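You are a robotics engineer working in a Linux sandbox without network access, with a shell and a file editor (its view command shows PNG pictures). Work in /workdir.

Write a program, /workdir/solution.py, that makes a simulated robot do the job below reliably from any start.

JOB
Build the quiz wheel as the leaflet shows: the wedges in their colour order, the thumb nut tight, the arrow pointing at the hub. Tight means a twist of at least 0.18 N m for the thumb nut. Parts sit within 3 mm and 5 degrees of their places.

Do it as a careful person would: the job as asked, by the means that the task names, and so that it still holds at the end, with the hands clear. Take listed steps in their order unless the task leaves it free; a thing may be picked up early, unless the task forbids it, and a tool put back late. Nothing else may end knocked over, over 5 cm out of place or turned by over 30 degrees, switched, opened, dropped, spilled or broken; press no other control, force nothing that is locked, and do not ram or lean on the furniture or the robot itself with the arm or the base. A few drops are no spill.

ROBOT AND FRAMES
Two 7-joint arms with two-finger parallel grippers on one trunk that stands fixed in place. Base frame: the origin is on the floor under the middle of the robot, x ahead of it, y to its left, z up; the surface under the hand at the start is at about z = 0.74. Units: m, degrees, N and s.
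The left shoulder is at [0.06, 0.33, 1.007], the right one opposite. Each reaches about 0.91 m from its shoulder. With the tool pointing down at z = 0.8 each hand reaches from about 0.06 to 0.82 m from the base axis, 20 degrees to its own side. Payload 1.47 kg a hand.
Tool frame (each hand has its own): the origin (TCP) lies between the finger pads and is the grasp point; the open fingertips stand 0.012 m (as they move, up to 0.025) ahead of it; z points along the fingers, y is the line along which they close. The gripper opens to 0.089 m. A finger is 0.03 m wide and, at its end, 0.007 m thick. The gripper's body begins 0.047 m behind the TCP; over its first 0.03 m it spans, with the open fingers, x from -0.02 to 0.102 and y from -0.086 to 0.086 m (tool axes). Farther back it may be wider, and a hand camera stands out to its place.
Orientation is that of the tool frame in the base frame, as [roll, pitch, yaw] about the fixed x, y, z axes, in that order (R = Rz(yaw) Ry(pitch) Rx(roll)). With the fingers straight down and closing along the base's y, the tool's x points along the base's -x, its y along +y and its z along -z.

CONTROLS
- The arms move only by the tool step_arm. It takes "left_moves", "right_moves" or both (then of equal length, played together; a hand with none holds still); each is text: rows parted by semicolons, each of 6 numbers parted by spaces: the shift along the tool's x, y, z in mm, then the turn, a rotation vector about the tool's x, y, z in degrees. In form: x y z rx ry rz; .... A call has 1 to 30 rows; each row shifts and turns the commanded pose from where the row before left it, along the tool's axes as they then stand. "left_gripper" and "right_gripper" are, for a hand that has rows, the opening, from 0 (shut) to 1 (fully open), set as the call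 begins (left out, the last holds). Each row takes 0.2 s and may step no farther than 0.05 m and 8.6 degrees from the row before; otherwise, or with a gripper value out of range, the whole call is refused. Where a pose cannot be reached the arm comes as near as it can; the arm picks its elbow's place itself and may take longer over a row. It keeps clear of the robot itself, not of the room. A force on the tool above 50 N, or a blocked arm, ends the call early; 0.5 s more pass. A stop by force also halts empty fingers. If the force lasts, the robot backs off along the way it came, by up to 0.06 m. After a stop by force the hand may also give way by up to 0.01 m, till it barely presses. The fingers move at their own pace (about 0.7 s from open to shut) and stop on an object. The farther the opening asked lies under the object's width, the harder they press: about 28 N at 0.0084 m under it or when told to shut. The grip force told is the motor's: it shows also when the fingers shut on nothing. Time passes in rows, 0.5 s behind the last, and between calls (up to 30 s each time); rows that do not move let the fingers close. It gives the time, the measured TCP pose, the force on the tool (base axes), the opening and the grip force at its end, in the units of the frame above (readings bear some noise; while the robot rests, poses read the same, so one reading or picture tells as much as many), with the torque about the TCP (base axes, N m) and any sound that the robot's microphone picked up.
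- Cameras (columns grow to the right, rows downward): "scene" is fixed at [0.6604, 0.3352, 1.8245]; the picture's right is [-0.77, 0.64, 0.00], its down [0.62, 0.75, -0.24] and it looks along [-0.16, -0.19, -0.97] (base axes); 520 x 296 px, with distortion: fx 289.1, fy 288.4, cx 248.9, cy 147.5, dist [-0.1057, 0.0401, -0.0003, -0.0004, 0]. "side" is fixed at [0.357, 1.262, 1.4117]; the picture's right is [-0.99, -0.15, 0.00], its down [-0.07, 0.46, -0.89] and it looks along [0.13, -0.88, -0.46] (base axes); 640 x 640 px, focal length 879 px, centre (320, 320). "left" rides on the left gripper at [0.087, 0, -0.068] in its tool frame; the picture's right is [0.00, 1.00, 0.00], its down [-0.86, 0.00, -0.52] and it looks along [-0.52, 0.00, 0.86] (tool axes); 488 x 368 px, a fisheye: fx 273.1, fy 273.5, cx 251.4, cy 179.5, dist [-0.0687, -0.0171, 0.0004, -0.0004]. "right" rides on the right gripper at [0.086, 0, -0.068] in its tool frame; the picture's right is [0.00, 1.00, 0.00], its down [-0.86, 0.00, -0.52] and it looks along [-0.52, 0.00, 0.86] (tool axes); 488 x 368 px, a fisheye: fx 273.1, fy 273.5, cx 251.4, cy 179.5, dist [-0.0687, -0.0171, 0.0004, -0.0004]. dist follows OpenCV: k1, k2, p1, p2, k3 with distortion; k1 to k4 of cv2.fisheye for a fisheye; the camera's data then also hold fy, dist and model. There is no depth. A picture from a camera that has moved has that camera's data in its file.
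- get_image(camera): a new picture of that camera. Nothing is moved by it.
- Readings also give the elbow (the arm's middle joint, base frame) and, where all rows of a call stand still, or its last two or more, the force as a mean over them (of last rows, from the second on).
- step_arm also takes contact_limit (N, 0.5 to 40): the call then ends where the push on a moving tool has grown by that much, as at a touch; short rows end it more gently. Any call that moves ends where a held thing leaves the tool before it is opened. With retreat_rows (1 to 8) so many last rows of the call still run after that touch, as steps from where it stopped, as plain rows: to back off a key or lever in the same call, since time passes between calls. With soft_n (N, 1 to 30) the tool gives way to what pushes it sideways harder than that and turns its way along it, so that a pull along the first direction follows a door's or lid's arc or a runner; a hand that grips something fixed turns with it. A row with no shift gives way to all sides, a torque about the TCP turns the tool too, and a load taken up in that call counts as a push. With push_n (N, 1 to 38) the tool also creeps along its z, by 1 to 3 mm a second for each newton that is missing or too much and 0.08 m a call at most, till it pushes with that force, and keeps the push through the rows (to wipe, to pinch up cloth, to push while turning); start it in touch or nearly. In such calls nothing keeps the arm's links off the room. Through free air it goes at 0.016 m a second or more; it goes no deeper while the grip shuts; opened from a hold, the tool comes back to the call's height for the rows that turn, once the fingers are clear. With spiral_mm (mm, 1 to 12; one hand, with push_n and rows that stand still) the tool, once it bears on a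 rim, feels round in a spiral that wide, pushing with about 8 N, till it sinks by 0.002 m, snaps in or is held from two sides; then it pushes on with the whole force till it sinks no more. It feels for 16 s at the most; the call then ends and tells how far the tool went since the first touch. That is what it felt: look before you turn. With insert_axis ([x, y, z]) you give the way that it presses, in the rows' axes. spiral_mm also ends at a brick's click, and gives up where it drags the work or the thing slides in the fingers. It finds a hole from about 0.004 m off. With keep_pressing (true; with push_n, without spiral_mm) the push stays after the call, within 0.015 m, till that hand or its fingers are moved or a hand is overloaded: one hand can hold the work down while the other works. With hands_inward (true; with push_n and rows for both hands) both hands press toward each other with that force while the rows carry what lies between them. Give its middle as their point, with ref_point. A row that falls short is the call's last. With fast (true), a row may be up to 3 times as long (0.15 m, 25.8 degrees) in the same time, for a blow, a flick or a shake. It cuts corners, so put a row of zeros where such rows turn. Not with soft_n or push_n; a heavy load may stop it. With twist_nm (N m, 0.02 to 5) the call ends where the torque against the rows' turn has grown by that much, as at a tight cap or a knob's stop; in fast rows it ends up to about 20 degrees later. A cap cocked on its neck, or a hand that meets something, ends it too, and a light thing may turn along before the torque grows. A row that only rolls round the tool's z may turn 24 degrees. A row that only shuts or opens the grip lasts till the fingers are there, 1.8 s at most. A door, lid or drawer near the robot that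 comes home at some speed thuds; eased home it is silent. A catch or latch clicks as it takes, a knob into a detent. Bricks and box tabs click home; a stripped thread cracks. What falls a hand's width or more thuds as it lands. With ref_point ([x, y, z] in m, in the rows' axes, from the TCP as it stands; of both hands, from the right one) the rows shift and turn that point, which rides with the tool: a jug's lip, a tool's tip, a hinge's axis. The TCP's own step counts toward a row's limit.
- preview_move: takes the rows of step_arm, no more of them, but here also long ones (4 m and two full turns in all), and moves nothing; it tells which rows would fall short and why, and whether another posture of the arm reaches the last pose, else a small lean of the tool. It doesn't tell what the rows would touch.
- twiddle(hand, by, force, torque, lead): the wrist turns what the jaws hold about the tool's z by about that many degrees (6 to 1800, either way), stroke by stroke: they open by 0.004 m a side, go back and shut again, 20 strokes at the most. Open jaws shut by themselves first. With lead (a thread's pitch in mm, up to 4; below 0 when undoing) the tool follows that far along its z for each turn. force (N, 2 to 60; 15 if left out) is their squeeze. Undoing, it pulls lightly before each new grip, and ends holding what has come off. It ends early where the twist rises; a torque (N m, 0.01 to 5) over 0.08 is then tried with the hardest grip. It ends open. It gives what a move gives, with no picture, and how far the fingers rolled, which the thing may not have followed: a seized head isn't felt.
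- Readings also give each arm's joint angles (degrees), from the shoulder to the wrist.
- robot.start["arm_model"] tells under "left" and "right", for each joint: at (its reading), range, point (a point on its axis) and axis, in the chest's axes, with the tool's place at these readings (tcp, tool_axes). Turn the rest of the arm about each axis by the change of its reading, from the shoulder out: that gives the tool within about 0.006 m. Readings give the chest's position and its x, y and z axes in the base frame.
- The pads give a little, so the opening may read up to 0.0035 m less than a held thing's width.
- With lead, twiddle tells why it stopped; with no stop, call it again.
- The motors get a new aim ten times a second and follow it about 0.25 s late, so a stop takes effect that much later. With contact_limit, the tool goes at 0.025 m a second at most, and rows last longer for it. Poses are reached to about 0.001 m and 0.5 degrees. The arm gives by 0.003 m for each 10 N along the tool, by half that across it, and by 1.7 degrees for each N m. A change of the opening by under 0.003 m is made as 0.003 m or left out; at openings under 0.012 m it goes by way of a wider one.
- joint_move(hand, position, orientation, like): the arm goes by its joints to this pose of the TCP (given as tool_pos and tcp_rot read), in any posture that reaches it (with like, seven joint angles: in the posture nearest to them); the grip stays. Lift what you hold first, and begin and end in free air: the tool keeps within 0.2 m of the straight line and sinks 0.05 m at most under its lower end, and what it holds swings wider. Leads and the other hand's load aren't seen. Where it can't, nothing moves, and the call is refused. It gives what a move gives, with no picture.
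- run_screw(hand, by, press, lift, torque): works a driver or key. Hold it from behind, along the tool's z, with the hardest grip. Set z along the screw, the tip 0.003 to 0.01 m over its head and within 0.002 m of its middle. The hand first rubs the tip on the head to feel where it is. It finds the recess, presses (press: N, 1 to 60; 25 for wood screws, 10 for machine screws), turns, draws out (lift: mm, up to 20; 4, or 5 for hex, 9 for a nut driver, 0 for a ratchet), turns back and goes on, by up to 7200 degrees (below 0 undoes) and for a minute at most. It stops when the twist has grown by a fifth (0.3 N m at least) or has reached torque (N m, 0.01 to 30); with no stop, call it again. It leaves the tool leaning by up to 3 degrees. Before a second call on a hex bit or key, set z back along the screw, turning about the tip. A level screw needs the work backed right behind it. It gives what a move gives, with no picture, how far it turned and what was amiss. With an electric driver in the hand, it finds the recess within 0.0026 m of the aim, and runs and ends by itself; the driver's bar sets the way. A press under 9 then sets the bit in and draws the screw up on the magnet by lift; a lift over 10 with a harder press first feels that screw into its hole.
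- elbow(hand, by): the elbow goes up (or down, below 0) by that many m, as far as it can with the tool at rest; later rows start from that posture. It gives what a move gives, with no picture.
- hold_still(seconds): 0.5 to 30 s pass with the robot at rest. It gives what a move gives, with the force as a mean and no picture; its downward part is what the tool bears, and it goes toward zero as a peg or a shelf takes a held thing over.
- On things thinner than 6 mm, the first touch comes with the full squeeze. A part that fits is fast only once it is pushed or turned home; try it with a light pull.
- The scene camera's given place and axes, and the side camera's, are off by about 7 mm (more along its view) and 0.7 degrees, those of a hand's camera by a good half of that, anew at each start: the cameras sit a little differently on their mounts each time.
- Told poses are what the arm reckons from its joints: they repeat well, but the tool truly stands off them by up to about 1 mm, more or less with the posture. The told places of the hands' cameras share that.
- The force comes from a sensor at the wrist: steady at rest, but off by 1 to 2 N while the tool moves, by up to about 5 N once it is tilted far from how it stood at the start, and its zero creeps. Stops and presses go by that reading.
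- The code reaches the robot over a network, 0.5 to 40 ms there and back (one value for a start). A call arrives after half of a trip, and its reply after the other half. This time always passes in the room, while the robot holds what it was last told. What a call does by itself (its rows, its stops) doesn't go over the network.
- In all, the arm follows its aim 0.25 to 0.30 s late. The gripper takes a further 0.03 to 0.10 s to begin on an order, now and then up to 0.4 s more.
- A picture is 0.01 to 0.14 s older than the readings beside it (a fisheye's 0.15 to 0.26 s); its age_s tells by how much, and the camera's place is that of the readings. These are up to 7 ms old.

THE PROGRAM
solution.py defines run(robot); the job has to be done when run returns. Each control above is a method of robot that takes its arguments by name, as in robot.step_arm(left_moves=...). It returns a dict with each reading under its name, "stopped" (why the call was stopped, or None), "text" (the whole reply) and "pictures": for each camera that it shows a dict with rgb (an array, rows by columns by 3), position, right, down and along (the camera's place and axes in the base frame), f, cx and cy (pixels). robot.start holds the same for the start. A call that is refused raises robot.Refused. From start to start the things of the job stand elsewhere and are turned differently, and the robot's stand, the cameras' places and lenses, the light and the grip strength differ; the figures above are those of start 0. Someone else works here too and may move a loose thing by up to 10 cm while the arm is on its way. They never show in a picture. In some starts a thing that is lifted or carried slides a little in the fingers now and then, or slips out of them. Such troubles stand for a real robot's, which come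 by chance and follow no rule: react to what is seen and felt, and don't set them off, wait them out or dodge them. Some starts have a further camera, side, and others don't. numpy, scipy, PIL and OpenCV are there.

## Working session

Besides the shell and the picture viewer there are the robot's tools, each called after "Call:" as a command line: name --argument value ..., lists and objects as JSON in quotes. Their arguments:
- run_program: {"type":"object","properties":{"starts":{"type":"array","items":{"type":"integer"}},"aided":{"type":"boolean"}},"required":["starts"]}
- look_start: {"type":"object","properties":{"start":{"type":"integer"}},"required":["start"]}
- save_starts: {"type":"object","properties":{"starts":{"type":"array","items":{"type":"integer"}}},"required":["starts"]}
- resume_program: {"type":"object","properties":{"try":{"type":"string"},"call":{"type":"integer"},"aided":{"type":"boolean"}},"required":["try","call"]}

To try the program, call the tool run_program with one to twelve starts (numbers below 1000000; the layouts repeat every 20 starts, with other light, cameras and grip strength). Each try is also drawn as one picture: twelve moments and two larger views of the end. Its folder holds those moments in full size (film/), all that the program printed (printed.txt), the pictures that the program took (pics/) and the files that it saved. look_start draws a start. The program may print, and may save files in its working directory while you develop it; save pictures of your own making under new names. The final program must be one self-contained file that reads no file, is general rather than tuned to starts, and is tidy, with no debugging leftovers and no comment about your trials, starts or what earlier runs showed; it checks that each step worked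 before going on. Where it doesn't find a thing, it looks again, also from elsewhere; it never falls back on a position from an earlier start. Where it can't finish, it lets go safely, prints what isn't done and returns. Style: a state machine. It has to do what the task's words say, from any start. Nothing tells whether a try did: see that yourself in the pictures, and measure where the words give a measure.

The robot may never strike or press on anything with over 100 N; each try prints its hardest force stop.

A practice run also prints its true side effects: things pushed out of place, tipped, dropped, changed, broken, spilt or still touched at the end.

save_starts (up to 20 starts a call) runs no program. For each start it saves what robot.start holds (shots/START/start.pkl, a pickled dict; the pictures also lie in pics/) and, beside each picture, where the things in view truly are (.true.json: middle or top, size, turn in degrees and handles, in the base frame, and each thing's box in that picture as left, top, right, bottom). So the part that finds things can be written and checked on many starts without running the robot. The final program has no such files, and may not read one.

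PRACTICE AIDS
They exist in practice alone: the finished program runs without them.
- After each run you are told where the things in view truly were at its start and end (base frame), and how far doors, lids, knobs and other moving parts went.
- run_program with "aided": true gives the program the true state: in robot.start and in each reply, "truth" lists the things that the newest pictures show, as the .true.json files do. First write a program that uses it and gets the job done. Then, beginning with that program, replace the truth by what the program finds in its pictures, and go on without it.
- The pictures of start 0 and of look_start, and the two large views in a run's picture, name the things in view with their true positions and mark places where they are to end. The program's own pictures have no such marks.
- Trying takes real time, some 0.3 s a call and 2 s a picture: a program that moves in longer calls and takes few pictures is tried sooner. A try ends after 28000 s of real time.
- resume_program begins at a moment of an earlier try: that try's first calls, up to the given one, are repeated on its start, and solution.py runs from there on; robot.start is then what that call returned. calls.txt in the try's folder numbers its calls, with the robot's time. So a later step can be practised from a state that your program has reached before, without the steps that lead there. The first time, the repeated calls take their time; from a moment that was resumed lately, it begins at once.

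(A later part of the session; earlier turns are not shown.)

```bash
cd /workdir; ls
```

```text
__pycache__
build.sh
data.py
dev_collect.py
dev_hook.py
dev_resume.py
dev_run.py
dev_x.py
dev_y.py
e.py
e1.py
ed.py
final_036.py
final_045.py
final_047.py
i_pattern.bak
kin.py
lib.py
mkres.py
o0.txt
o1.txt
o9.txt
off.py
pics
runs
shots
sm.py
snap.py
solution.py
src
src_017
src_018
src_019
src_024
src_027
src_035
src_036
src_039
src_041
src_044
src_046
start0
t1.py
t10.py
t11.py
t12.py
t13.py
t14.py
t15.py
t16.py
t17.py
t18.py
t19.py
t2.py
t20.py
t21.py
t22.py
t23.py
t24.py
t25.py
t26.py
t27.py
t28.py
t29.py
t3.py
t30.py
t31.py
t32.py
t33.py
t34.py
t35.py
t36.py
t37.py
t38.py
t39.py
t4.py
t40.py
t41.py
t42.py
t43.py
t44.py
t45.py
t46.py
t47.py
t48.py
t5.py
t50.py
t51.py
t52.py
t53.py
t54.py
t55.py
t6.py
t60.py
t61.py
t62.py
t63.py
t64.py
t65.py
t66.py
t67.py
t68.py
t69.py
t7.py
t70.py
t71.py
t72.py
t73.py
t74.py
t75.py
t8.py
t9.py
tr.sh
v
vf.py
world.pkl
wt.npy
wt.pkl
```

```bash
cd /workdir && cmp solution.py final_047.py && echo same
```

```text
same
```

Call:
run_program --starts '[220,221,222,223,224,225,226,227,228,229]'

```text
start 220: the program ran to its end; ended at 1267 s after 671 calls; force stops 0; side effects: none; picture: runs/047_start220/film.png
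truly, at the start (base frame, m): quiz wheel base middle [0.564, 0.042, 0.782], turned -88.0 degrees; bearing collar middle [0.557, -0.099, 0.758], turned -115.0 degrees; wheel dish middle [0.62, -0.242, 0.767], turned 89.0 degrees; blue wedge middle [0.657, 0.338, 0.761], turned -92.0 degrees; yellow wedge middle [0.685, 0.195, 0.761], turned 22.0 degrees; red wedge middle [0.462, 0.238, 0.761], turned -98.0 degrees; green wedge middle [0.462, 0.338, 0.761], turned -84.0 degrees; blue wedge middle [0.56, 0.338, 0.761], turned -99.0 degrees; yellow wedge middle [0.559, 0.238, 0.761], turned -93.0 degrees; red wedge middle [0.607, 0.499, 0.76], turned -64.0 degrees; green wedge middle [0.453, 0.481, 0.761], turned 46.0 degrees; hub disc middle [0.621, -0.087, 0.756], turned -79.0 degrees; arrow pointer middle [0.431, -0.375, 0.755], turned -56.0 degrees; thumb nut middle [0.483, -0.322, 0.76], turned -40.0 degrees; wedge board middle [0.56, 0.338, 0.744], turned -90.0 degrees; wheel parts board middle [0.58, -0.241, 0.758], turned -91.0 degrees
truly, at the end (base frame, m): quiz wheel base middle [0.564, 0.042, 0.782], turned -88.0 degrees; bearing collar middle [0.551, 0.015, 0.768], turned -14.0 degrees; wheel dish middle [0.549, 0.041, 0.788], turned 107.0 degrees; blue wedge middle [0.605, 0.034, 0.792], turned -96.0 degrees; yellow wedge middle [0.515, 0.088, 0.79], turned 38.0 degrees; red wedge middle [0.557, 0.099, 0.79], turned -7.0 degrees; green wedge middle [0.595, 0.077, 0.791], turned -52.0 degrees; blue wedge middle [0.491, 0.05, 0.791], turned 81.0 degrees; yellow wedge middle [0.582, -0.004, 0.793], turned -144.0 degrees; red wedge middle [0.539, -0.015, 0.793], turned 171.0 degrees; green wedge middle [0.502, 0.008, 0.792], turned 126.0 degrees;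 hub disc middle [0.549, 0.041, 0.81], turned 22.0 degrees; arrow pointer middle [0.653, 0.045, 0.781], turned -88.0 degrees; thumb nut middle [0.549, 0.041, 0.822], turned -87.0 degrees; wedge board middle [0.56, 0.338, 0.744], turned -90.0 degrees; wheel parts board middle [0.58, -0.241, 0.758], turned -91.0 degrees
Setback while trying to put the collar on the axle: the collar slipped out of the fingers.
Setback while trying to tighten the thumb nut: the nut is not tight yet.
The wheel is built.

start 221: the program ran to its end; ended at 1165 s after 613 calls; force stops 0; side effects: none; picture: runs/047_start221/film.png
truly, at the start (base frame, m): quiz wheel base middle [0.458, 0.106, 0.782], turned -90.0 degrees; bearing collar middle [0.454, -0.03, 0.754], turned 118.0 degrees; wheel dish middle [0.488, -0.186, 0.767], turned 95.0 degrees; blue wedge middle [0.6, 0.402, 0.761], turned 28.0 degrees; yellow wedge middle [0.584, 0.269, 0.761], turned -17.0 degrees; red wedge middle [0.313, 0.294, 0.761], turned -10.0 degrees; green wedge middle [0.362, 0.388, 0.761], turned -84.0 degrees; blue wedge middle [0.46, 0.388, 0.761], turned -99.0 degrees; yellow wedge middle [0.427, 0.28, 0.761], turned 164.0 degrees; red wedge middle [0.506, 0.574, 0.757], turned 142.0 degrees; green wedge middle [0.314, 0.564, 0.753], turned -62.0 degrees; hub disc middle [0.347, -0.048, 0.756], turned 154.0 degrees; arrow pointer middle [0.312, -0.348, 0.753], turned -42.0 degrees; thumb nut middle [0.34, -0.196, 0.76], turned -110.0 degrees; wedge board middle [0.46, 0.388, 0.744], turned -90.0 degrees; wheel parts board middle [0.448, -0.19, 0.758], turned -85.0 degrees
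truly, at the end (base frame, m): quiz wheel base middle [0.458, 0.106, 0.782], turned -90.0 degrees; bearing collar middle [0.443, 0.106, 0.768], turned -120.0 degrees; wheel dish middle [0.443, 0.106, 0.789], turned 120.0 degrees; blue wedge middle [0.5, 0.102, 0.792], turned -94.0 degrees; yellow wedge middle [0.406, 0.15, 0.792], turned 41.0 degrees; red wedge middle [0.448, 0.164, 0.792], turned -3.0 degrees; green wedge middle [0.487, 0.144, 0.792], turned -48.0 degrees; blue wedge middle [0.385, 0.112, 0.792], turned 85.0 degrees; yellow wedge middle [0.48, 0.063, 0.792], turned -139.0 degrees; red wedge middle [0.437, 0.05, 0.792], turned 175.0 degrees; green wedge middle [0.398, 0.07, 0.792], turned 130.0 degrees; hub disc middle [0.443, 0.107, 0.81], turned 151.0 degrees; arrow pointer middle [0.547, 0.106, 0.781], turned -90.0 degrees; thumb nut middle [0.443, 0.106, 0.822], turned -98.0 degrees; wedge board middle [0.46, 0.388, 0.744], turned -90.0 degrees; wheel parts board middle [0.448, -0.19, 0.758], turned -85.0 degrees
Setback while trying to start the thumb nut on its thread: the nut is not where it was.
The wheel is built.

start 222: the program ran to its end; ended at 1357 s after 723 calls; force stops 0; side effects: none; picture: runs/047_start222/film.png
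truly, at the start (base frame, m): quiz wheel base middle [0.529, -0.085, 0.782], turned -94.0 degrees; bearing collar middle [0.538, -0.241, 0.758], turned 85.0 degrees; wheel dish middle [0.543, -0.38, 0.767], turned 94.0 degrees; blue wedge middle [0.606, 0.178, 0.761], turned -93.0 degrees; yellow wedge middle [0.604, 0.078, 0.761], turned -92.0 degrees; red wedge middle [0.368, 0.085, 0.761], turned 91.0 degrees; green wedge middle [0.41, 0.182, 0.761], turned -85.0 degrees; blue wedge middle [0.508, 0.18, 0.761], turned -100.0 degrees; yellow wedge middle [0.506, 0.08, 0.761], turned -94.0 degrees; red wedge middle [0.511, 0.316, 0.761], turned 169.0 degrees; green wedge middle [0.4, 0.359, 0.753], turned -63.0 degrees; hub disc middle [0.383, -0.352, 0.756], turned 94.0 degrees; arrow pointer middle [0.406, -0.231, 0.749], turned 94.0 degrees; thumb nut middle [0.388, -0.422, 0.76], turned 94.0 degrees; wedge board middle [0.508, 0.18, 0.744], turned -91.0 degrees; wheel parts board middle [0.504, -0.383, 0.758], turned -86.0 degrees
truly, at the end (base frame, m): quiz wheel base middle [0.453, -0.068, 0.782], turned -96.0 degrees; bearing collar middle [0.438, -0.066, 0.768], turned 157.0 degrees; wheel dish middle [0.438, -0.066, 0.789], turned 119.0 degrees; blue wedge middle [0.494, -0.073, 0.792], turned -97.0 degrees; yellow wedge middle [0.47, -0.112, 0.792], turned -145.0 degrees; red wedge middle [0.428, -0.122, 0.792], turned 170.0 degrees; green wedge middle [0.484, -0.031, 0.792], turned -53.0 degrees; blue wedge middle [0.381, -0.056, 0.792], turned 81.0 degrees; yellow wedge middle [0.404, -0.019, 0.792], turned 37.0 degrees; red wedge middle [0.446, -0.009, 0.792], turned -8.0 degrees; green wedge middle [0.391, -0.099, 0.792], turned 126.0 degrees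; hub disc middle [0.439, -0.066, 0.81], turned 69.0 degrees; arrow pointer middle [0.541, -0.076, 0.781], turned -96.0 degrees; thumb nut middle [0.438, -0.066, 0.822], turned 95.0 degrees; wheel parts board middle [0.504, -0.383, 0.758], turned -86.0 degrees; wedge board middle [0.508, 0.18, 0.744], turned -91.0 degrees
Setback while trying to find the base and the parts: the views of the base do not agree.
Setback while trying to lay the wedges in their colour order: the green wedge does not go into the dish.
Setback while trying to lay the wedges in their colour order: the green wedge does not go into the dish.
Setback while trying to lay the wedges in their colour order: the green wedge does not go into the dish.
Setback while trying to lay the wedges in their colour order: the green wedge does not go into the dish.
Setback while trying to lay the wedges in their colour order: the green wedge does not go into the dish.
Setback while trying to lay the wedges in their colour order: the green wedge does not go into the dish.
The wheel is built.

start 223: the program ran to its end; ended at 1086 s after 564 calls; force stops 0; side effects: none; picture: runs/047_start223/film.png
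truly, at the start (base frame, m): quiz wheel base middle [0.516, -0.058, 0.782], turned -91.0 degrees; bearing collar middle [0.509, -0.185, 0.754], turned -99.0 degrees; wheel dish middle [0.595, -0.348, 0.767], turned 87.0 degrees; blue wedge middle [0.657, 0.245, 0.761], turned -87.0 degrees; yellow wedge middle [0.666, 0.146, 0.761], turned -86.0 degrees; red wedge middle [0.446, 0.111, 0.761], turned 122.0 degrees; green wedge middle [0.462, 0.228, 0.761], turned -79.0 degrees; blue wedge middle [0.559, 0.237, 0.761], turned -94.0 degrees; yellow wedge middle [0.568, 0.137, 0.761], turned -88.0 degrees; red wedge middle [0.555, 0.41, 0.758], turned -149.0 degrees; green wedge middle [0.454, 0.374, 0.761], turned -165.0 degrees; hub disc middle [0.589, -0.205, 0.756], turned 70.0 degrees; arrow pointer middle [0.432, -0.436, 0.791], turned 177.0 degrees; thumb nut middle [0.457, -0.354, 0.76], turned -58.0 degrees; wedge board middle [0.56, 0.237, 0.744], turned -85.0 degrees; wheel parts board middle [0.555, -0.345, 0.758], turned -93.0 degrees
truly, at the end (base frame, m): quiz wheel base middle [0.516, -0.058, 0.782], turned -91.0 degrees; bearing collar middle [0.501, -0.058, 0.768], turned 11.0 degrees; wheel dish middle [0.5, -0.058, 0.789], turned 126.0 degrees; blue wedge middle [0.557, -0.061, 0.792], turned -93.0 degrees; yellow wedge middle [0.537, -0.101, 0.792], turned -138.0 degrees; red wedge middle [0.504, 0.0, 0.792], turned -3.0 degrees; green wedge middle [0.455, -0.095, 0.792], turned 130.0 degrees; blue wedge middle [0.442, -0.053, 0.792], turned 85.0 degrees; yellow wedge middle [0.462, -0.014, 0.792], turned 41.0 degrees; red wedge middle [0.495, -0.114, 0.792], turned 175.0 degrees; green wedge middle [0.543, -0.019, 0.792], turned -48.0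 degrees; hub disc middle [0.501, -0.057, 0.81], turned 28.0 degrees; arrow pointer middle [0.605, -0.059, 0.781], turned -91.0 degrees; thumb nut middle [0.501, -0.058, 0.822], turned -73.0 degrees; wheel parts board middle [0.555, -0.345, 0.758], turned -93.0 degrees; wedge board middle [0.56, 0.237, 0.744], turned -85.0 degrees
The wheel is built.

start 224: the program ran to its end; ended at 1089 s after 563 calls; force stops 0; side effects: none; picture: runs/047_start224/film.png
truly, at the start (base frame, m): quiz wheel base middle [0.57, -0.005, 0.782], turned -87.0 degrees; bearing collar middle [0.531, -0.151, 0.758], turned -130.0 degrees; wheel dish middle [0.65, -0.292, 0.767], turned 90.0 degrees; blue wedge middle [0.733, 0.28, 0.761], turned -179.0 degrees; yellow wedge middle [0.712, 0.188, 0.761], turned -91.0 degrees; red wedge middle [0.501, 0.158, 0.761], turned 90.0 degrees; green wedge middle [0.517, 0.29, 0.761], turned -85.0 degrees; blue wedge middle [0.615, 0.289, 0.761], turned -100.0 degrees; yellow wedge middle [0.62, 0.151, 0.761], turned 171.0 degrees; red wedge middle [0.599, 0.463, 0.758], turned 173.0 degrees; green wedge middle [0.473, 0.412, 0.761], turned -7.0 degrees; hub disc middle [0.457, -0.248, 0.755], turned 40.0 degrees; arrow pointer middle [0.475, -0.431, 0.766], turned 125.0 degrees; thumb nut middle [0.479, -0.321, 0.761], turned 11.0 degrees; wedge board middle [0.616, 0.289, 0.744], turned -91.0 degrees; wheel parts board middle [0.61, -0.292, 0.758], turned -90.0 degrees
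truly, at the end (base frame, m): quiz wheel base middle [0.569, -0.005, 0.782], turned -88.0 degrees; bearing collar middle [0.554, -0.005, 0.768], turned -127.0 degrees; wheel dish middle [0.554, -0.005, 0.789], turned 134.0 degrees; blue wedge middle [0.612, -0.005, 0.792], turned -90.0 degrees; yellow wedge middle [0.595, -0.045, 0.792], turned -135.0 degrees; red wedge middle [0.555, 0.051, 0.792], turned 0.0 degrees; green wedge middle [0.513, -0.045, 0.792], turned 135.0 degrees; blue wedge middle [0.497, -0.005, 0.792], turned 90.0 degrees; yellow wedge middle [0.514, 0.036, 0.792], turned 45.0 degrees; red wedge middle [0.553, -0.062, 0.792], turned 180.0 degrees; green wedge middle [0.596, 0.035, 0.792], turned -45.0 degrees; hub disc middle [0.554, -0.005, 0.81], turned 34.0 degrees; arrow pointer middle [0.658, -0.002, 0.781], turned -88.0 degrees; thumb nut middle [0.554, -0.006, 0.822], turned -66.0 degrees; wheel parts board middle [0.61, -0.292, 0.758], turned -90.0 degrees; wedge board middle [0.616, 0.289, 0.744], turned -91.0 degrees
The wheel is built.

start 225: the program ran to its end; ended at 1229 s after 636 calls; force stops 0; side effects: none; picture: runs/047_start225/film.png
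truly, at the start (base frame, m): quiz wheel base middle [0.477, -0.014, 0.782], turned -95.0 degrees; bearing collar middle [0.304, -0.186, 0.754], turned 162.0 degrees; wheel dish middle [0.503, -0.284, 0.767], turned 92.0 degrees; blue wedge middle [0.591, 0.281, 0.761], turned 60.0 degrees; yellow wedge middle [0.543, 0.183, 0.761], turned -92.0 degrees; red wedge middle [0.331, 0.151, 0.761], turned 22.0 degrees; green wedge middle [0.349, 0.287, 0.761], turned -85.0 degrees; blue wedge middle [0.472, 0.285, 0.761], turned 64.0 degrees; yellow wedge middle [0.445, 0.185, 0.761], turned -94.0 degrees; red wedge middle [0.468, 0.422, 0.761], turned 53.0 degrees; green wedge middle [0.321, 0.446, 0.76], turned -60.0 degrees; hub disc middle [0.344, -0.248, 0.756], turned 92.0 degrees; arrow pointer middle [0.282, -0.382, 0.746], turned -124.0 degrees; thumb nut middle [0.317, -0.323, 0.76], turned 90.0 degrees; wheel parts board middle [0.463, -0.285, 0.758], turned -88.0 degrees; wedge board middle [0.448, 0.285, 0.744], turned -91.0 degrees
truly, at the end (base frame, m): quiz wheel base middle [0.477, -0.014, 0.782], turned -96.0 degrees; bearing collar middle [0.462, -0.012, 0.768], turned 179.0 degrees; wheel dish middle [0.462, -0.012, 0.789], turned 125.0 degrees; blue wedge middle [0.518, -0.022, 0.792], turned -100.0 degrees; yellow wedge middle [0.428, 0.035, 0.792], turned 35.0 degrees; red wedge middle [0.451, -0.068, 0.792], turned 169.0 degrees; green wedge middle [0.508, 0.022, 0.792], turned -54.0 degrees; blue wedge middle [0.405, -0.002, 0.792], turned 79.0 degrees; yellow wedge middle [0.494, -0.059, 0.792], turned -146.0 degrees; red wedge middle [0.471, 0.045, 0.792], turned -9.0 degrees; green wedge middle [0.414, -0.045, 0.792], turned 124.0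 degrees; hub disc middle [0.463, -0.012, 0.81], turned 46.0 degrees; arrow pointer middle [0.566, -0.023, 0.781], turned -96.0 degrees; thumb nut middle [0.462, -0.012, 0.822], turned 112.0 degrees; wedge board middle [0.448, 0.285, 0.744], turned -91.0 degrees; wheel parts board middle [0.463, -0.285, 0.758], turned -88.0 degrees
Setback while trying to lay the wedges in their colour order: the green wedge slipped out of the fingers.
The wheel is built.

start 226: the program ran to its end; ended at 1123 s after 567 calls; force stops 0; side effects: none; picture: runs/047_start226/film.png
truly, at the start (base frame, m): quiz wheel base middle [0.503, -0.003, 0.782], turned -93.0 degrees; bearing collar middle [0.4, -0.132, 0.753], turned 66.0 degrees; wheel dish middle [0.55, -0.292, 0.767], turned 90.0 degrees; blue wedge middle [0.6, 0.278, 0.761], turned -96.0 degrees; yellow wedge middle [0.593, 0.179, 0.761], turned -95.0 degrees; red wedge middle [0.357, 0.2, 0.761], turned 176.0 degrees; green wedge middle [0.405, 0.293, 0.761], turned -89.0 degrees; blue wedge middle [0.502, 0.286, 0.761], turned -104.0 degrees; yellow wedge middle [0.495, 0.186, 0.761], turned -97.0 degrees; red wedge middle [0.516, 0.424, 0.761], turned -133.0 degrees; green wedge middle [0.395, 0.433, 0.761], turned -150.0 degrees; hub disc middle [0.392, -0.252, 0.756], turned 90.0 degrees; arrow pointer middle [0.36, -0.453, 0.754], turned 69.0 degrees; thumb nut middle [0.392, -0.322, 0.76], turned 90.0 degrees; wedge board middle [0.503, 0.285, 0.744], turned -94.0 degrees; wheel parts board middle [0.51, -0.292, 0.758], turned -90.0 degrees
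truly, at the end (base frame, m): quiz wheel base middle [0.503, -0.004, 0.782], turned -93.0 degrees; bearing collar middle [0.488, -0.003, 0.768], turned -29.0 degrees; wheel dish middle [0.488, -0.003, 0.789], turned 130.0 degrees; blue wedge middle [0.429, -0.003, 0.792], turned 89.0 degrees; yellow wedge middle [0.527, -0.044, 0.792], turned -135.0 degrees; red wedge middle [0.487, 0.054, 0.792], turned 0.0 degrees; green wedge middle [0.446, -0.044, 0.792], turned 133.0 degrees; blue wedge middle [0.545, -0.003, 0.792], turned -89.0 degrees; yellow wedge middle [0.446, 0.038, 0.792], turned 45.0 degrees; red wedge middle [0.486, -0.06, 0.792], turned 179.0 degrees; green wedge middle [0.528, 0.038, 0.792], turned -44.0 degrees; hub disc middle [0.488, -0.003, 0.81], turned 49.0 degrees; arrow pointer middle [0.592, -0.009, 0.782], turned -93.0 degrees; thumb nut middle [0.488, -0.003, 0.822], turned 101.0 degrees; wheel parts board middle [0.51, -0.291, 0.758], turned -90.0 degrees; wedge board middle [0.503, 0.285, 0.744], turned -94.0 degrees
The wheel is built.

start 227: the program ran to its end; ended at 1287 s after 673 calls; force stops 0; side effects: none; picture: runs/047_start227/film.png
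truly, at the start (base frame, m): quiz wheel base middle [0.539, 0.005, 0.782], turned -87.0 degrees; bearing collar middle [0.398, -0.155, 0.754], turned -87.0 degrees; wheel dish middle [0.599, -0.281, 0.767], turned 92.0 degrees; blue wedge middle [0.652, 0.268, 0.761], turned -97.0 degrees; yellow wedge middle [0.667, 0.161, 0.761], turned -115.0 degrees; red wedge middle [0.448, 0.186, 0.761], turned -104.0 degrees; green wedge middle [0.457, 0.286, 0.761], turned -90.0 degrees; blue wedge middle [0.555, 0.277, 0.761], turned -105.0 degrees; yellow wedge middle [0.545, 0.177, 0.761], turned -98.0 degrees; red wedge middle [0.585, 0.389, 0.761], turned 143.0 degrees; green wedge middle [0.473, 0.479, 0.753], turned -165.0 degrees; hub disc middle [0.402, -0.233, 0.755], turned 131.0 degrees; arrow pointer middle [0.444, -0.384, 0.791], turned -178.0 degrees; thumb nut middle [0.416, -0.303, 0.76], turned -73.0 degrees; wedge board middle [0.555, 0.277, 0.744], turned -95.0 degrees; wheel parts board middle [0.559, -0.283, 0.758], turned -88.0 degrees
truly, at the end (base frame, m): quiz wheel base middle [0.539, 0.005, 0.782], turned -87.0 degrees; bearing collar middle [0.523, 0.004, 0.768], turned -69.0 degrees; wheel dish middle [0.523, 0.004, 0.789], turned 133.0 degrees; blue wedge middle [0.58, 0.002, 0.792], turned -93.0 degrees; yellow wedge middle [0.561, -0.038, 0.792], turned -137.0 degrees; red wedge middle [0.52, -0.053, 0.792], turned 178.0 degrees; green wedge middle [0.565, 0.044, 0.792], turned -46.0 degrees; blue wedge middle [0.465, 0.006, 0.792], turned 89.0 degrees; yellow wedge middle [0.484, 0.046, 0.792], turned 44.0 degrees; red wedge middle [0.525, 0.061, 0.792], turned -1.0 degrees; green wedge middle [0.481, -0.035, 0.792], turned 133.0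 degrees; hub disc middle [0.524, 0.005, 0.81], turned 139.0 degrees; arrow pointer middle [0.627, 0.009, 0.781], turned -87.0 degrees; thumb nut middle [0.524, 0.004, 0.822], turned -61.0 degrees; wheel parts board middle [0.558, -0.283, 0.758], turned -88.0 degrees; wedge board middle [0.555, 0.277, 0.744], turned -95.0 degrees
Setback while trying to lay the wedges in their colour order: the green wedge slipped out of the fingers.
Setback while trying to lay the wedges in their colour order: the green wedge slipped out of the fingers.
Setback while trying to lay the wedges in their colour order: the blue wedge is not where it was.
The wheel is built.

start 228: the program ran to its end; ended at 1143 s after 581 calls; force stops 0; side effects: none; picture: runs/047_start228/film.png
truly, at the start (base frame, m): quiz wheel base middle [0.587, 0.067, 0.782], turned -87.0 degrees; bearing collar middle [0.569, -0.096, 0.758], turned 134.0 degrees; wheel dish middle [0.65, -0.242, 0.767], turned 90.0 degrees; blue wedge middle [0.707, 0.338, 0.761], turned -92.0 degrees; yellow wedge middle [0.707, 0.238, 0.761], turned -90.0 degrees; red wedge middle [0.456, 0.221, 0.76], turned 168.0 degrees; green wedge middle [0.511, 0.338, 0.761], turned -84.0 degrees; blue wedge middle [0.609, 0.338, 0.761], turned -99.0 degrees; yellow wedge middle [0.609, 0.238, 0.761], turned -93.0 degrees; red wedge middle [0.647, 0.464, 0.761], turned -138.0 degrees; green wedge middle [0.487, 0.532, 0.753], turned 164.0 degrees; hub disc middle [0.492, -0.202, 0.756], turned 90.0 degrees; arrow pointer middle [0.491, -0.081, 0.753], turned -58.0 degrees; thumb nut middle [0.492, -0.272, 0.76], turned 90.0 degrees; wheel parts board middle [0.61, -0.242, 0.758], turned -90.0 degrees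; wedge board middle [0.61, 0.338, 0.744], turned -90.0 degrees
truly, at the end (base frame, m): quiz wheel base middle [0.588, 0.068, 0.782], turned -87.0 degrees; bearing collar middle [0.573, 0.067, 0.768], turned -161.0 degrees; wheel dish middle [0.573, 0.067, 0.789], turned 114.0 degrees; blue wedge middle [0.515, 0.063, 0.792], turned 93.0 degrees; yellow wedge middle [0.615, 0.029, 0.792], turned -132.0 degrees; red wedge middle [0.568, 0.123, 0.792], turned 5.0 degrees; green wedge middle [0.611, 0.11, 0.792], turned -43.0 degrees; blue wedge middle [0.629, 0.07, 0.792], turned -88.0 degrees; yellow wedge middle [0.529, 0.104, 0.792], turned 48.0 degrees; red wedge middle [0.576, 0.01, 0.792], turned -177.0 degrees; green wedge middle [0.534, 0.024, 0.792], turned 138.0 degrees; hub disc middle [0.573, 0.067, 0.81], turned 51.0 degrees; arrow pointer middle [0.677, 0.071, 0.781], turned -87.0 degrees; thumb nut middle [0.573, 0.067, 0.822], turned 65.0 degrees; wedge board middle [0.61, 0.338, 0.744], turned -90.0 degrees; wheel parts board middle [0.61, -0.242, 0.758], turned -90.0 degrees
The wheel is built.

start 229: the program ran to its end; ended at 1151 s after 604 calls; force stops 0; side effects: none; picture: runs/047_start229/film.png
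truly, at the start (base frame, m): quiz wheel base middle [0.497, -0.066, 0.782], turned -93.0 degrees; bearing collar middle [0.418, -0.213, 0.758], turned 128.0 degrees; wheel dish middle [0.548, -0.349, 0.767], turned 92.0 degrees; blue wedge middle [0.622, 0.233, 0.761], turned -94.0 degrees; yellow wedge middle [0.618, 0.133, 0.761], turned -93.0 degrees; red wedge middle [0.375, 0.099, 0.761], turned -77.0 degrees; green wedge middle [0.426, 0.241, 0.761], turned -87.0 degrees; blue wedge middle [0.524, 0.237, 0.761], turned -102.0 degrees; yellow wedge middle [0.52, 0.137, 0.761], turned -95.0 degrees; red wedge middle [0.529, 0.337, 0.761], turned -92.0 degrees; green wedge middle [0.403, 0.342, 0.761], turned 107.0 degrees; hub disc middle [0.391, -0.282, 0.756], turned 155.0 degrees; arrow pointer middle [0.392, -0.45, 0.791], turned -178.0 degrees; thumb nut middle [0.369, -0.384, 0.76], turned 178.0 degrees; wedge board middle [0.525, 0.237, 0.744], turned -92.0 degrees; wheel parts board middle [0.508, -0.35, 0.758], turned -88.0 degrees
truly, at the end (base frame, m): quiz wheel base middle [0.497, -0.066, 0.782], turned -92.0 degrees; bearing collar middle [0.481, -0.066, 0.768], turned 144.0 degrees; wheel dish middle [0.481, -0.066, 0.789], turned 128.0 degrees; blue wedge middle [0.537, -0.072, 0.792], turned -95.0 degrees; yellow wedge middle [0.516, -0.111, 0.792], turned -141.0 degrees; red wedge middle [0.474, -0.122, 0.792], turned 173.0 degrees; green wedge middle [0.435, -0.101, 0.792], turned 128.0 degrees; blue wedge middle [0.424, -0.059, 0.792], turned 83.0 degrees; yellow wedge middle [0.445, -0.02, 0.792], turned 39.0 degrees; red wedge middle [0.487, -0.009, 0.792], turned -5.0 degrees; green wedge middle [0.526, -0.029, 0.792], turned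 -50.0 degrees; hub disc middle [0.482, -0.066, 0.81], turned -170.0 degrees; arrow pointer middle [0.585, -0.07, 0.781], turned -92.0 degrees; thumb nut middle [0.482, -0.066, 0.822], turned -165.0 degrees; wheel parts board middle [0.507, -0.35, 0.758], turned -88.0 degrees; wedge board middle [0.525, 0.237, 0.744], turned -92.0 degrees
Setback while trying to put the hub disc on: the disc slipped out of the fingers.
Setback while trying to put the hub disc on: the disc slipped out of the fingers.
The wheel is built.
```

View /workdir/runs/047_start220/film.png

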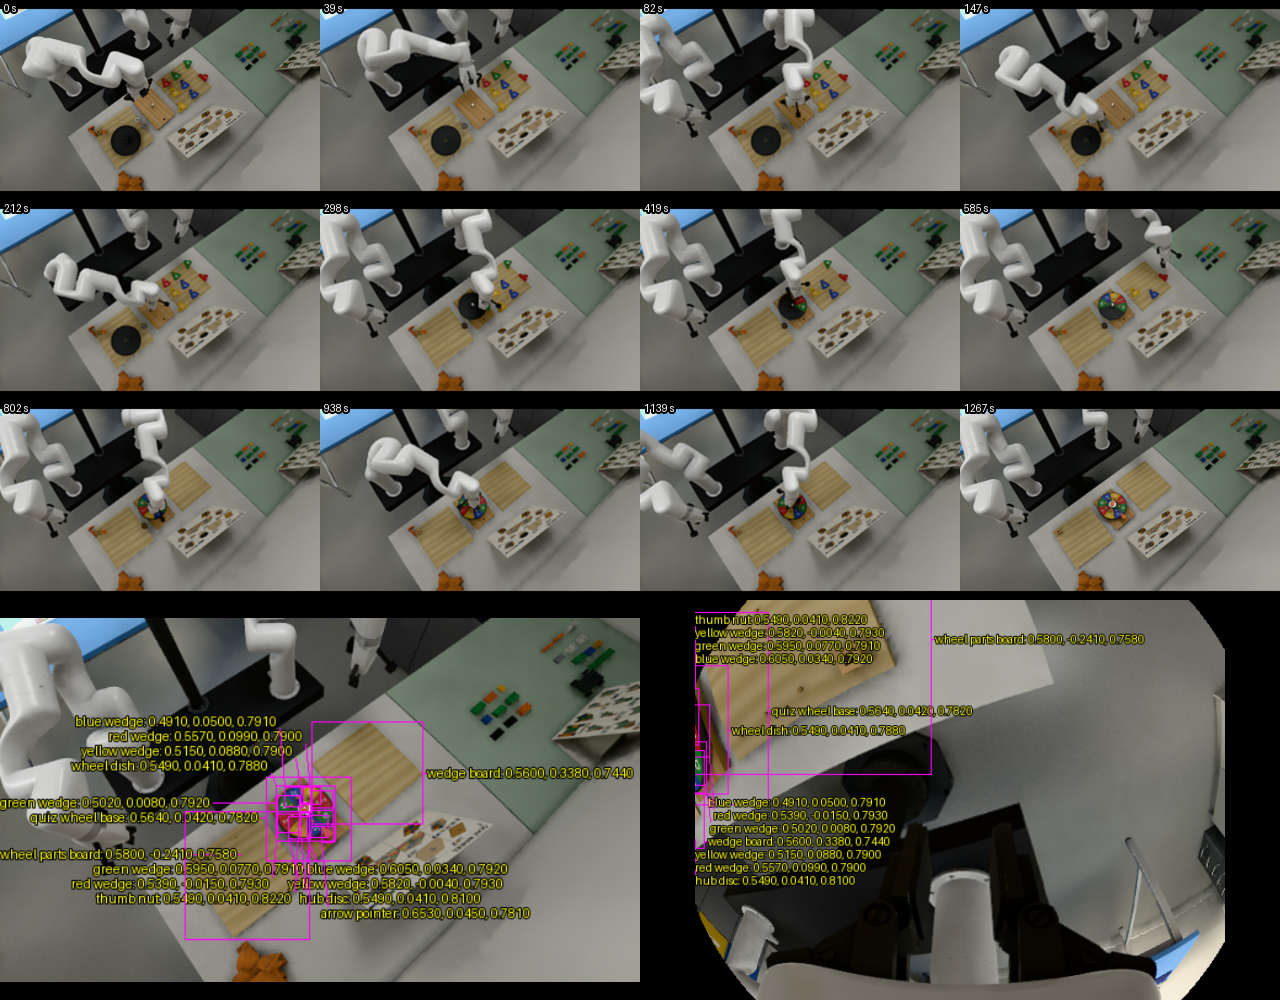

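```bash
cd /workdir; cat src/j_job.py; sed -n 1,110p runs/047_start220/calls.txt | cut -c1-170
```

```text
# ---------------------------------------------------------------- the job

class State(enum.Enum):
    SURVEY = "find the base and the parts"
    COLLAR = "put the collar on the axle"
    DISH = "put the dish on the axle"
    WEDGES = "lay the wedges in their colour order"
    DISC = "put the hub disc on"
    NUT = "start the thumb nut on its thread"
    TIGHTEN = "tighten the thumb nut"
    ARROW = "stand the arrow in its socket"
    CHECK = "check the finished wheel"
    DONE = "done"


TRIES = 9                       # for each step
MOST_STEPS = 80                 # tries included
THREAD_PITCH = 1.25             # mm
REGRIP_COST = 12
TIGHT = 0.28                    # N m
NUT_SEAT = SHOULDER_HEIGHT + DISC_HEIGHT
WEDGE_ENTRY = Pose([0.025, 0, 0.0065])      # from its place, out and up onto the dish's rim
ARROW_PLACE = Pose([SOCKET_DISTANCE, 0, -SOCKET_DEPTH], turn(Z, 180))


def on_axle(height):
    """The places of a round part on the axle, at every turn."""
    return [Pose(height * Z, turn(Z, yaw)) for yaw in range(0, 360, 20)]


class Job(Worker):
    """The leaflet's steps. Each does its work, checks it and gives the next state."""

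    def survey(self):
        bench = self.bench
        bench.bases.clear()
        for arm in (self.left, self.right):
            arm.swing_to(self.rest_pose(arm))
        for arm in (self.right, self.left):
            self.rest(self.other(arm))
            self.learn_base(arm)
            if arm is self.right:
                bench.middle = bench.bases[arm](np.r_[BASE_OUTLINE.mean(0), -BASE_HEIGHT])
            self.overlook(self.search_spots(arm.side)[0],
                          [part for part in self.parts.values() if part.is_wedge == (arm is self.left)])
            if bench.board:
                bench.middle[:2] = np.clip(bench.middle[:2], bench.board.p[:2] + [-0.04, 0.26],
                                           bench.board.p[:2] + [0.03, 0.32])
        return State.COLLAR

    def height_on_axle(self, arm, height, force):
        """How far above that height the topmost part on the axle stands, felt on both sides of the axle."""
        self.look_at_base(arm)
        return self.feel_top(arm, self.bench.bases[arm](height * Z), 0.019, force)

    def mount(self, name, seat, height, rim):
        """Slide a part down the axle, then press on it and feel that it is at its height.
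        One that leaves the fingers right over the axle may well have fallen into place."""
        bench, part = self.bench, self.parts[name]
        arm = self.fetch_for(part, on_axle(seat))
        try:
            self.join(arm, on_axle(seat), STUD_HEIGHT, rim)
            self.let_go(arm)
        except Setback:
            if self.held[arm] or flat_distance(arm.tool.p, bench.bases[arm].p) > 0.015:
                raise
        bench.built[part] = Pose(seat * Z)
        bench.fallen.pop(part, None)
        if abs(self.height_on_axle(arm, seat + height, 8)) > 0.003:
            del bench.built[part]
            bench.fallen[part] = bench.bases[arm](-BASE_HEIGHT * Z)
            raise Setback(f"the {name} is not seated")

    def collar(self):
        self.mount("collar", 0, COLLAR_HEIGHT, SHOULDER_HEIGHT)
        return State.DISH

    def dish(self):
        self.mount("dish", COLLAR_HEIGHT, HUB_HEIGHT, SHOULDER_HEIGHT)
        return State.WEDGES

    def slide_in(self, arm, slot):
        """A wedge slides in on the dish's rim, parting its neighbours, up to the hub. There it goes down."""
        inward = -(self.bench.bases[arm] @ slot).R[:, 0]
        self.hover(arm, slot @ WEDGE_ENTRY, 0.014)
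        arm.settle(self.tool_for(arm, slot @ WEDGE_ENTRY, 0.009))
        arm.feel(arm.aim.shifted(-0.0105 * Z), step=0.0012)
        arm.feel(arm.aim.shifted((WEDGE_ENTRY.p[0] + 0.003) * inward), step=0.0008)
        arm.feel(arm.aim.shifted(-0.016 * Z), step=0.0012)
        self.check_hold(arm)
        if self.held_place(arm).p[2] > slot.p[2] + 0.0025:
            raise Setback(f"the {self.held[arm].part.name} does not go into the dish")
        arm.go(arm.aim.shifted(0.0025 * Z))     # or the opening fingertips would drag it along
        self.let_go(arm, 0.035)

    def wedges(self):
        """Lay the next wedge and see that it is in its place. If it looks tilted, feel its outer end."""
        bench = self.bench
        number = next((k for k in range(len(WEDGE_ORDER)) if k not in bench.wheel), None)
        if number is None:
            return State.CHECK if self.parts["disc"] in bench.built else State.DISC
        part, slot = self.parts[f"{WEDGE_ORDER[number]} wedge"], bench.slot(number)
        arm = self.fetch_for(part, [slot @ WEDGE_ENTRY])
        self.slide_in(arm, slot)
        bench.wheel[number] = slot
        views = [arm.look(), self.look_at_base(arm)]
        if number not in bench.wheel:
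            raise Setback(f"the {part.name} is not in its place")
        place = bench.wheel.pop(number)
        flat = bench.bases[arm] @ place
        fit = fit_shape(laid_wedge(number), flat, views, [0.002, 0.002, 0.002, 4, 4, 3],
                        (5, 3, 2, 2), bench.assembly(arm))
        tilted = (part.shape.corners(fit.pose) - part.shape.corners(flat))[:, 2].max() > 0.003
        if tilted and self.feel_top(arm, flat([0.03, 0, WEDGE_HEIGHT]), 0, 3, arm.roll(views[0].tool)) > 0.001:
            bench.loose[part].insert(0, fit.pose)
            raise Setback(f"the {part.name} does not lie flat in the dish")
        bench.wheel[number] = place
        return State.WEDGES

    def disc(self):
        self.mount("disc", SHOULDER_HEIGHT, DISC_HEIGHT, STUD_HEIGHT)
        return State.NUT

    def roll_nut(self, arm, degrees, rows, **options):
        """Turn the hand about the axle, the way that tightens."""
        axis = arm.tool.inverse()(self.bench.bases[arm](STUD_HEIGHT * Z))
        stopped = arm.step([f"0 0 0 0 0 {degrees / rows:.3f}"] * rows,
                           ref_point=(axis * [1, 1, 0]).tolist(), **options)
        arm.resync()
        return stopped

    def nut(self):
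        """Set the nut on the stud and turn it under a light push, till a light pull finds it caught."""
        part = self.parts["nut"]
        arm = self.fetch_for(part, on_axle(STUD_HEIGHT))
        place = self.aim_at(arm, on_axle(STUD_HEIGHT), STUD_HEIGHT)
        for shift in (0, 0.0015, -0.0015):
            arm.settle(self.tool_for(arm, place, 0.004) @ Pose(shift * X))
            arm.feel(arm.aim.shifted(-0.01 * Z), force=3, step=0.001)
            arm.press_down(4)
            self.roll_nut(arm, 120, 15, push_n=4)
            self.check_hold(arm)
            arm.go(arm.aim.shifted(0.0012 * Z))
            if arm.feel(arm.aim.shifted(0.005 * Z), force=3.5, step=0.001):
                self.let_go(arm)
                self.bench.built[part] = Pose((STUD_HEIGHT - 0.002) * Z)
                return State.TIGHTEN
        raise Setback("the nut does not catch the thread")

    def tighten(self):
        """Run the nut down, try its twist with the hardest grip, and feel that it is at its height."""
        part, arm = self.parts["nut"], self.arm_at_base()
        rise = self.height_on_axle(arm, NUT_SEAT + NUT_HEIGHT, 3)
        if rise < -0.004:
            del self.bench.built[part]
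            return State.NUT
        spot, grip = self.bench.bases[arm](NUT_SEAT * Z + rise * Z), part.grips[0]
        tool = Pose(spot + (0.007 + finger_tip(grip.width)) * Z, hand_axes(arm.bearing(spot)))
        arm.go(arm.aim.shifted(0.006 * Z))
        arm.set_opening(grip.opening)
        arm.settle(tool.shifted(0.016 * Z))
        arm.feel(arm.aim.shifted(-0.016 * Z))
        for _ in range(3):
            if self.rig.call("twiddle", hand=arm.hand, by=1440, lead=THREAD_PITCH, torque=TIGHT):
                break
        arm.resync()
        arm.set_opening(0)
        tight = "torque" in self.roll_nut(arm, 20, 8, twist_nm=TIGHT - 0.02)
        arm.set_opening(grip.opening)
        arm.go(arm.aim.shifted(0.02 * Z))
        if not tight:
            raise Setback("the nut is not tight yet")
        if self.height_on_axle(arm, NUT_SEAT + NUT_HEIGHT, 3) > 0.003:
            raise Setback("the nut is tight before it is down on the hub disc")
        self.bench.built[part] = Pose(NUT_SEAT * Z)
        return State.ARROW

    def arrow(self):
        """The arrow goes in held by its head; one that lies is taken by its post and passed."""
        part = self.parts["arrow"]
        arm = self.fetch_for(part, [ARROW_PLACE], REGRIP_COST)
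        self.join(arm, [ARROW_PLACE], 0, 0)
        arm.press_down(15)
        self.check_hold(arm)
        self.let_go(arm)
        self.bench.built[part] = ARROW_PLACE
        return State.CHECK

    def check(self):
        """Look the finished wheel over, and go back to a step whose part is out of place."""
        part, arm = self.parts["arrow"], self.arm_at_base()
        self.look_at_base(arm)
        if len(self.bench.wheel) < len(WEDGE_ORDER):
            return State.WEDGES
        place = self.bench.bases[arm] @ ARROW_PLACE
        views = self.look_twice(arm, place(HEAD_BOTTOM * Z), NEAR, 50 * arm.side)
        others = [thing for thing in self.bench.assembly(arm) if thing[0] is not ARROW]
        fit = fit_shape(ARROW, place, views, loose(0.003, 4), others=others)
        astray = np.linalg.norm(fit.pose(HEAD_BOTTOM * Z) - place(HEAD_BOTTOM * Z))
        if fit.support < 0.6 or astray > 0.0045 or place.gap(fit.pose)[1] > 6:
            del self.bench.built[part]
            self.bench.loose[part].insert(0, fit.pose)
            return State.ARROW
        return State.DONE

    def recover(self, setbacks):
        """Get the hands up and look at the base afresh. A part that keeps failing is laid down
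        for a new grip."""
        for arm in self.held:
            arm.resync()
            arm.go(self.raised(arm, arm.aim))
        for arm, held in self.held.items():
            if held and setbacks % 3 == 0:
                self.set_down(arm)
        if len(self.bench.bases) == 2:
            arm = self.right if self.held[self.left] else self.left
            self.rest(self.other(arm))
            self.look_at_base(arm)

    def withdraw(self):
        """Lay down what the hands still hold, and take them clear of the work."""
        for arm in self.held:
            try:
                arm.resync()
                if self.held[arm]:
                    self.set_down(arm)
                self.rest(arm)
            except Setback as setback:
                print(f"The {arm.hand} hand could not withdraw: {setback}.")

    def work(self, state=State.SURVEY):
        setbacks = 0
        for _ in range(MOST_STEPS):
            if state is State.DONE or setbacks == TRIES:
                break
            try:
                if setbacks:
                    self.recover(setbacks)
                state, setbacks = getattr(self, state.name.lower())(), 0
            except (Setback, ValueError) as setback:
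                setbacks += 1
                print(f"Setback while trying to {state.value}: {setback}.")
        self.withdraw()
        undone = list(State)[list(State).index(state):-1]
        print("Not done: " + "; ".join(step.value for step in undone) if undone else "The wheel is built.")


def run(robot):
    Job(robot).work()
1 6.0 s joint_move
2 9.5 s joint_move
3 13.0 s step_arm
4 14.0 s hold_still
5 14.0 s get_image
6 16.9 s step_arm
7 19.6 s step_arm
8 22.8 s step_arm
9 23.8 s step_arm
10 25.1 s step_arm
11 28.9 s step_arm
12 29.9 s hold_still
13 29.9 s get_image
14 33.7 s step_arm
15 34.7 s hold_still
16 34.7 s get_image
17 38.0 s step_arm
18 39.0 s hold_still
19 39.0 s get_image
20 42.2 s step_arm
21 43.2 s hold_still
22 43.2 s get_image
23 46.7 s step_arm
24 47.7 s hold_still
25 47.7 s get_image
26 49.2 s step_arm
27 50.3 s hold_still
28 50.3 s get_image
29 57.4 s step_arm
30 60.6 s step_arm
31 61.6 s hold_still
32 61.6 s get_image
33 64.3 s step_arm
34 67.0 s step_arm
35 70.3 s step_arm
36 71.3 s step_arm
37 72.6 s step_arm
38 76.4 s step_arm
39 77.4 s hold_still
40 77.4 s get_image
41 81.2 s step_arm
42 82.2 s hold_still
43 82.2 s get_image
44 85.6 s step_arm
45 86.6 s hold_still
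46 86.6 s get_image
47 89.8 s step_arm
48 90.8 s hold_still
49 90.8 s get_image
50 94.6 s step_arm
51 95.6 s hold_still
52 95.6 s get_image
53 97.2 s step_arm
54 98.2 s hold_still
55 98.2 s get_image
56 123.1 s step_arm
57 126.1 s step_arm
58 127.6 s step_arm
59 128.6 s hold_still
60 128.6 s get_image
61 129.6 s step_arm
62 131.0 s step_arm
63 132.3 s step_arm
64 133.3 s hold_still
65 133.3 s get_image
66 135.8 s step_arm
67 138.3 s step_arm
68 141.3 s step_arm
69 142.3 s hold_still
70 142.3 s get_image
71 145.5 s step_arm
72 146.9 s step_arm
73 148.5 s step_arm
74 149.7 s step_arm
75 150.6 s step_arm
76 151.6 s step_arm
77 155.1 s step_arm
78 158.5 s step_arm
79 159.5 s hold_still
80 159.5 s get_image
81 162.9 s step_arm
82 166.0 s step_arm
83 167.0 s hold_still
84 167.0 s get_image
85 168.6 s step_arm
86 169.6 s hold_still
87 169.6 s get_image
88 174.1 s step_arm
89 175.7 s step_arm
90 176.7 s hold_still
91 176.7 s get_image
92 177.7 s step_arm
93 179.0 s step_arm
94 180.6 s step_arm
95 181.6 s hold_still
96 181.6 s get_image
97 183.8 s step_arm
98 188.1 s step_arm
99 191.5 s step_arm
100 192.5 s hold_still
101 192.5 s get_image
102 195.7 s step_arm
103 197.0 s step_arm
104 198.6 s step_arm
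105 202.0 s step_arm
106 203.7 s step_arm
107 204.7 s hold_still
108 204.7 s get_image
109 206.7 s step_arm
110 208.7 s step_arm
```

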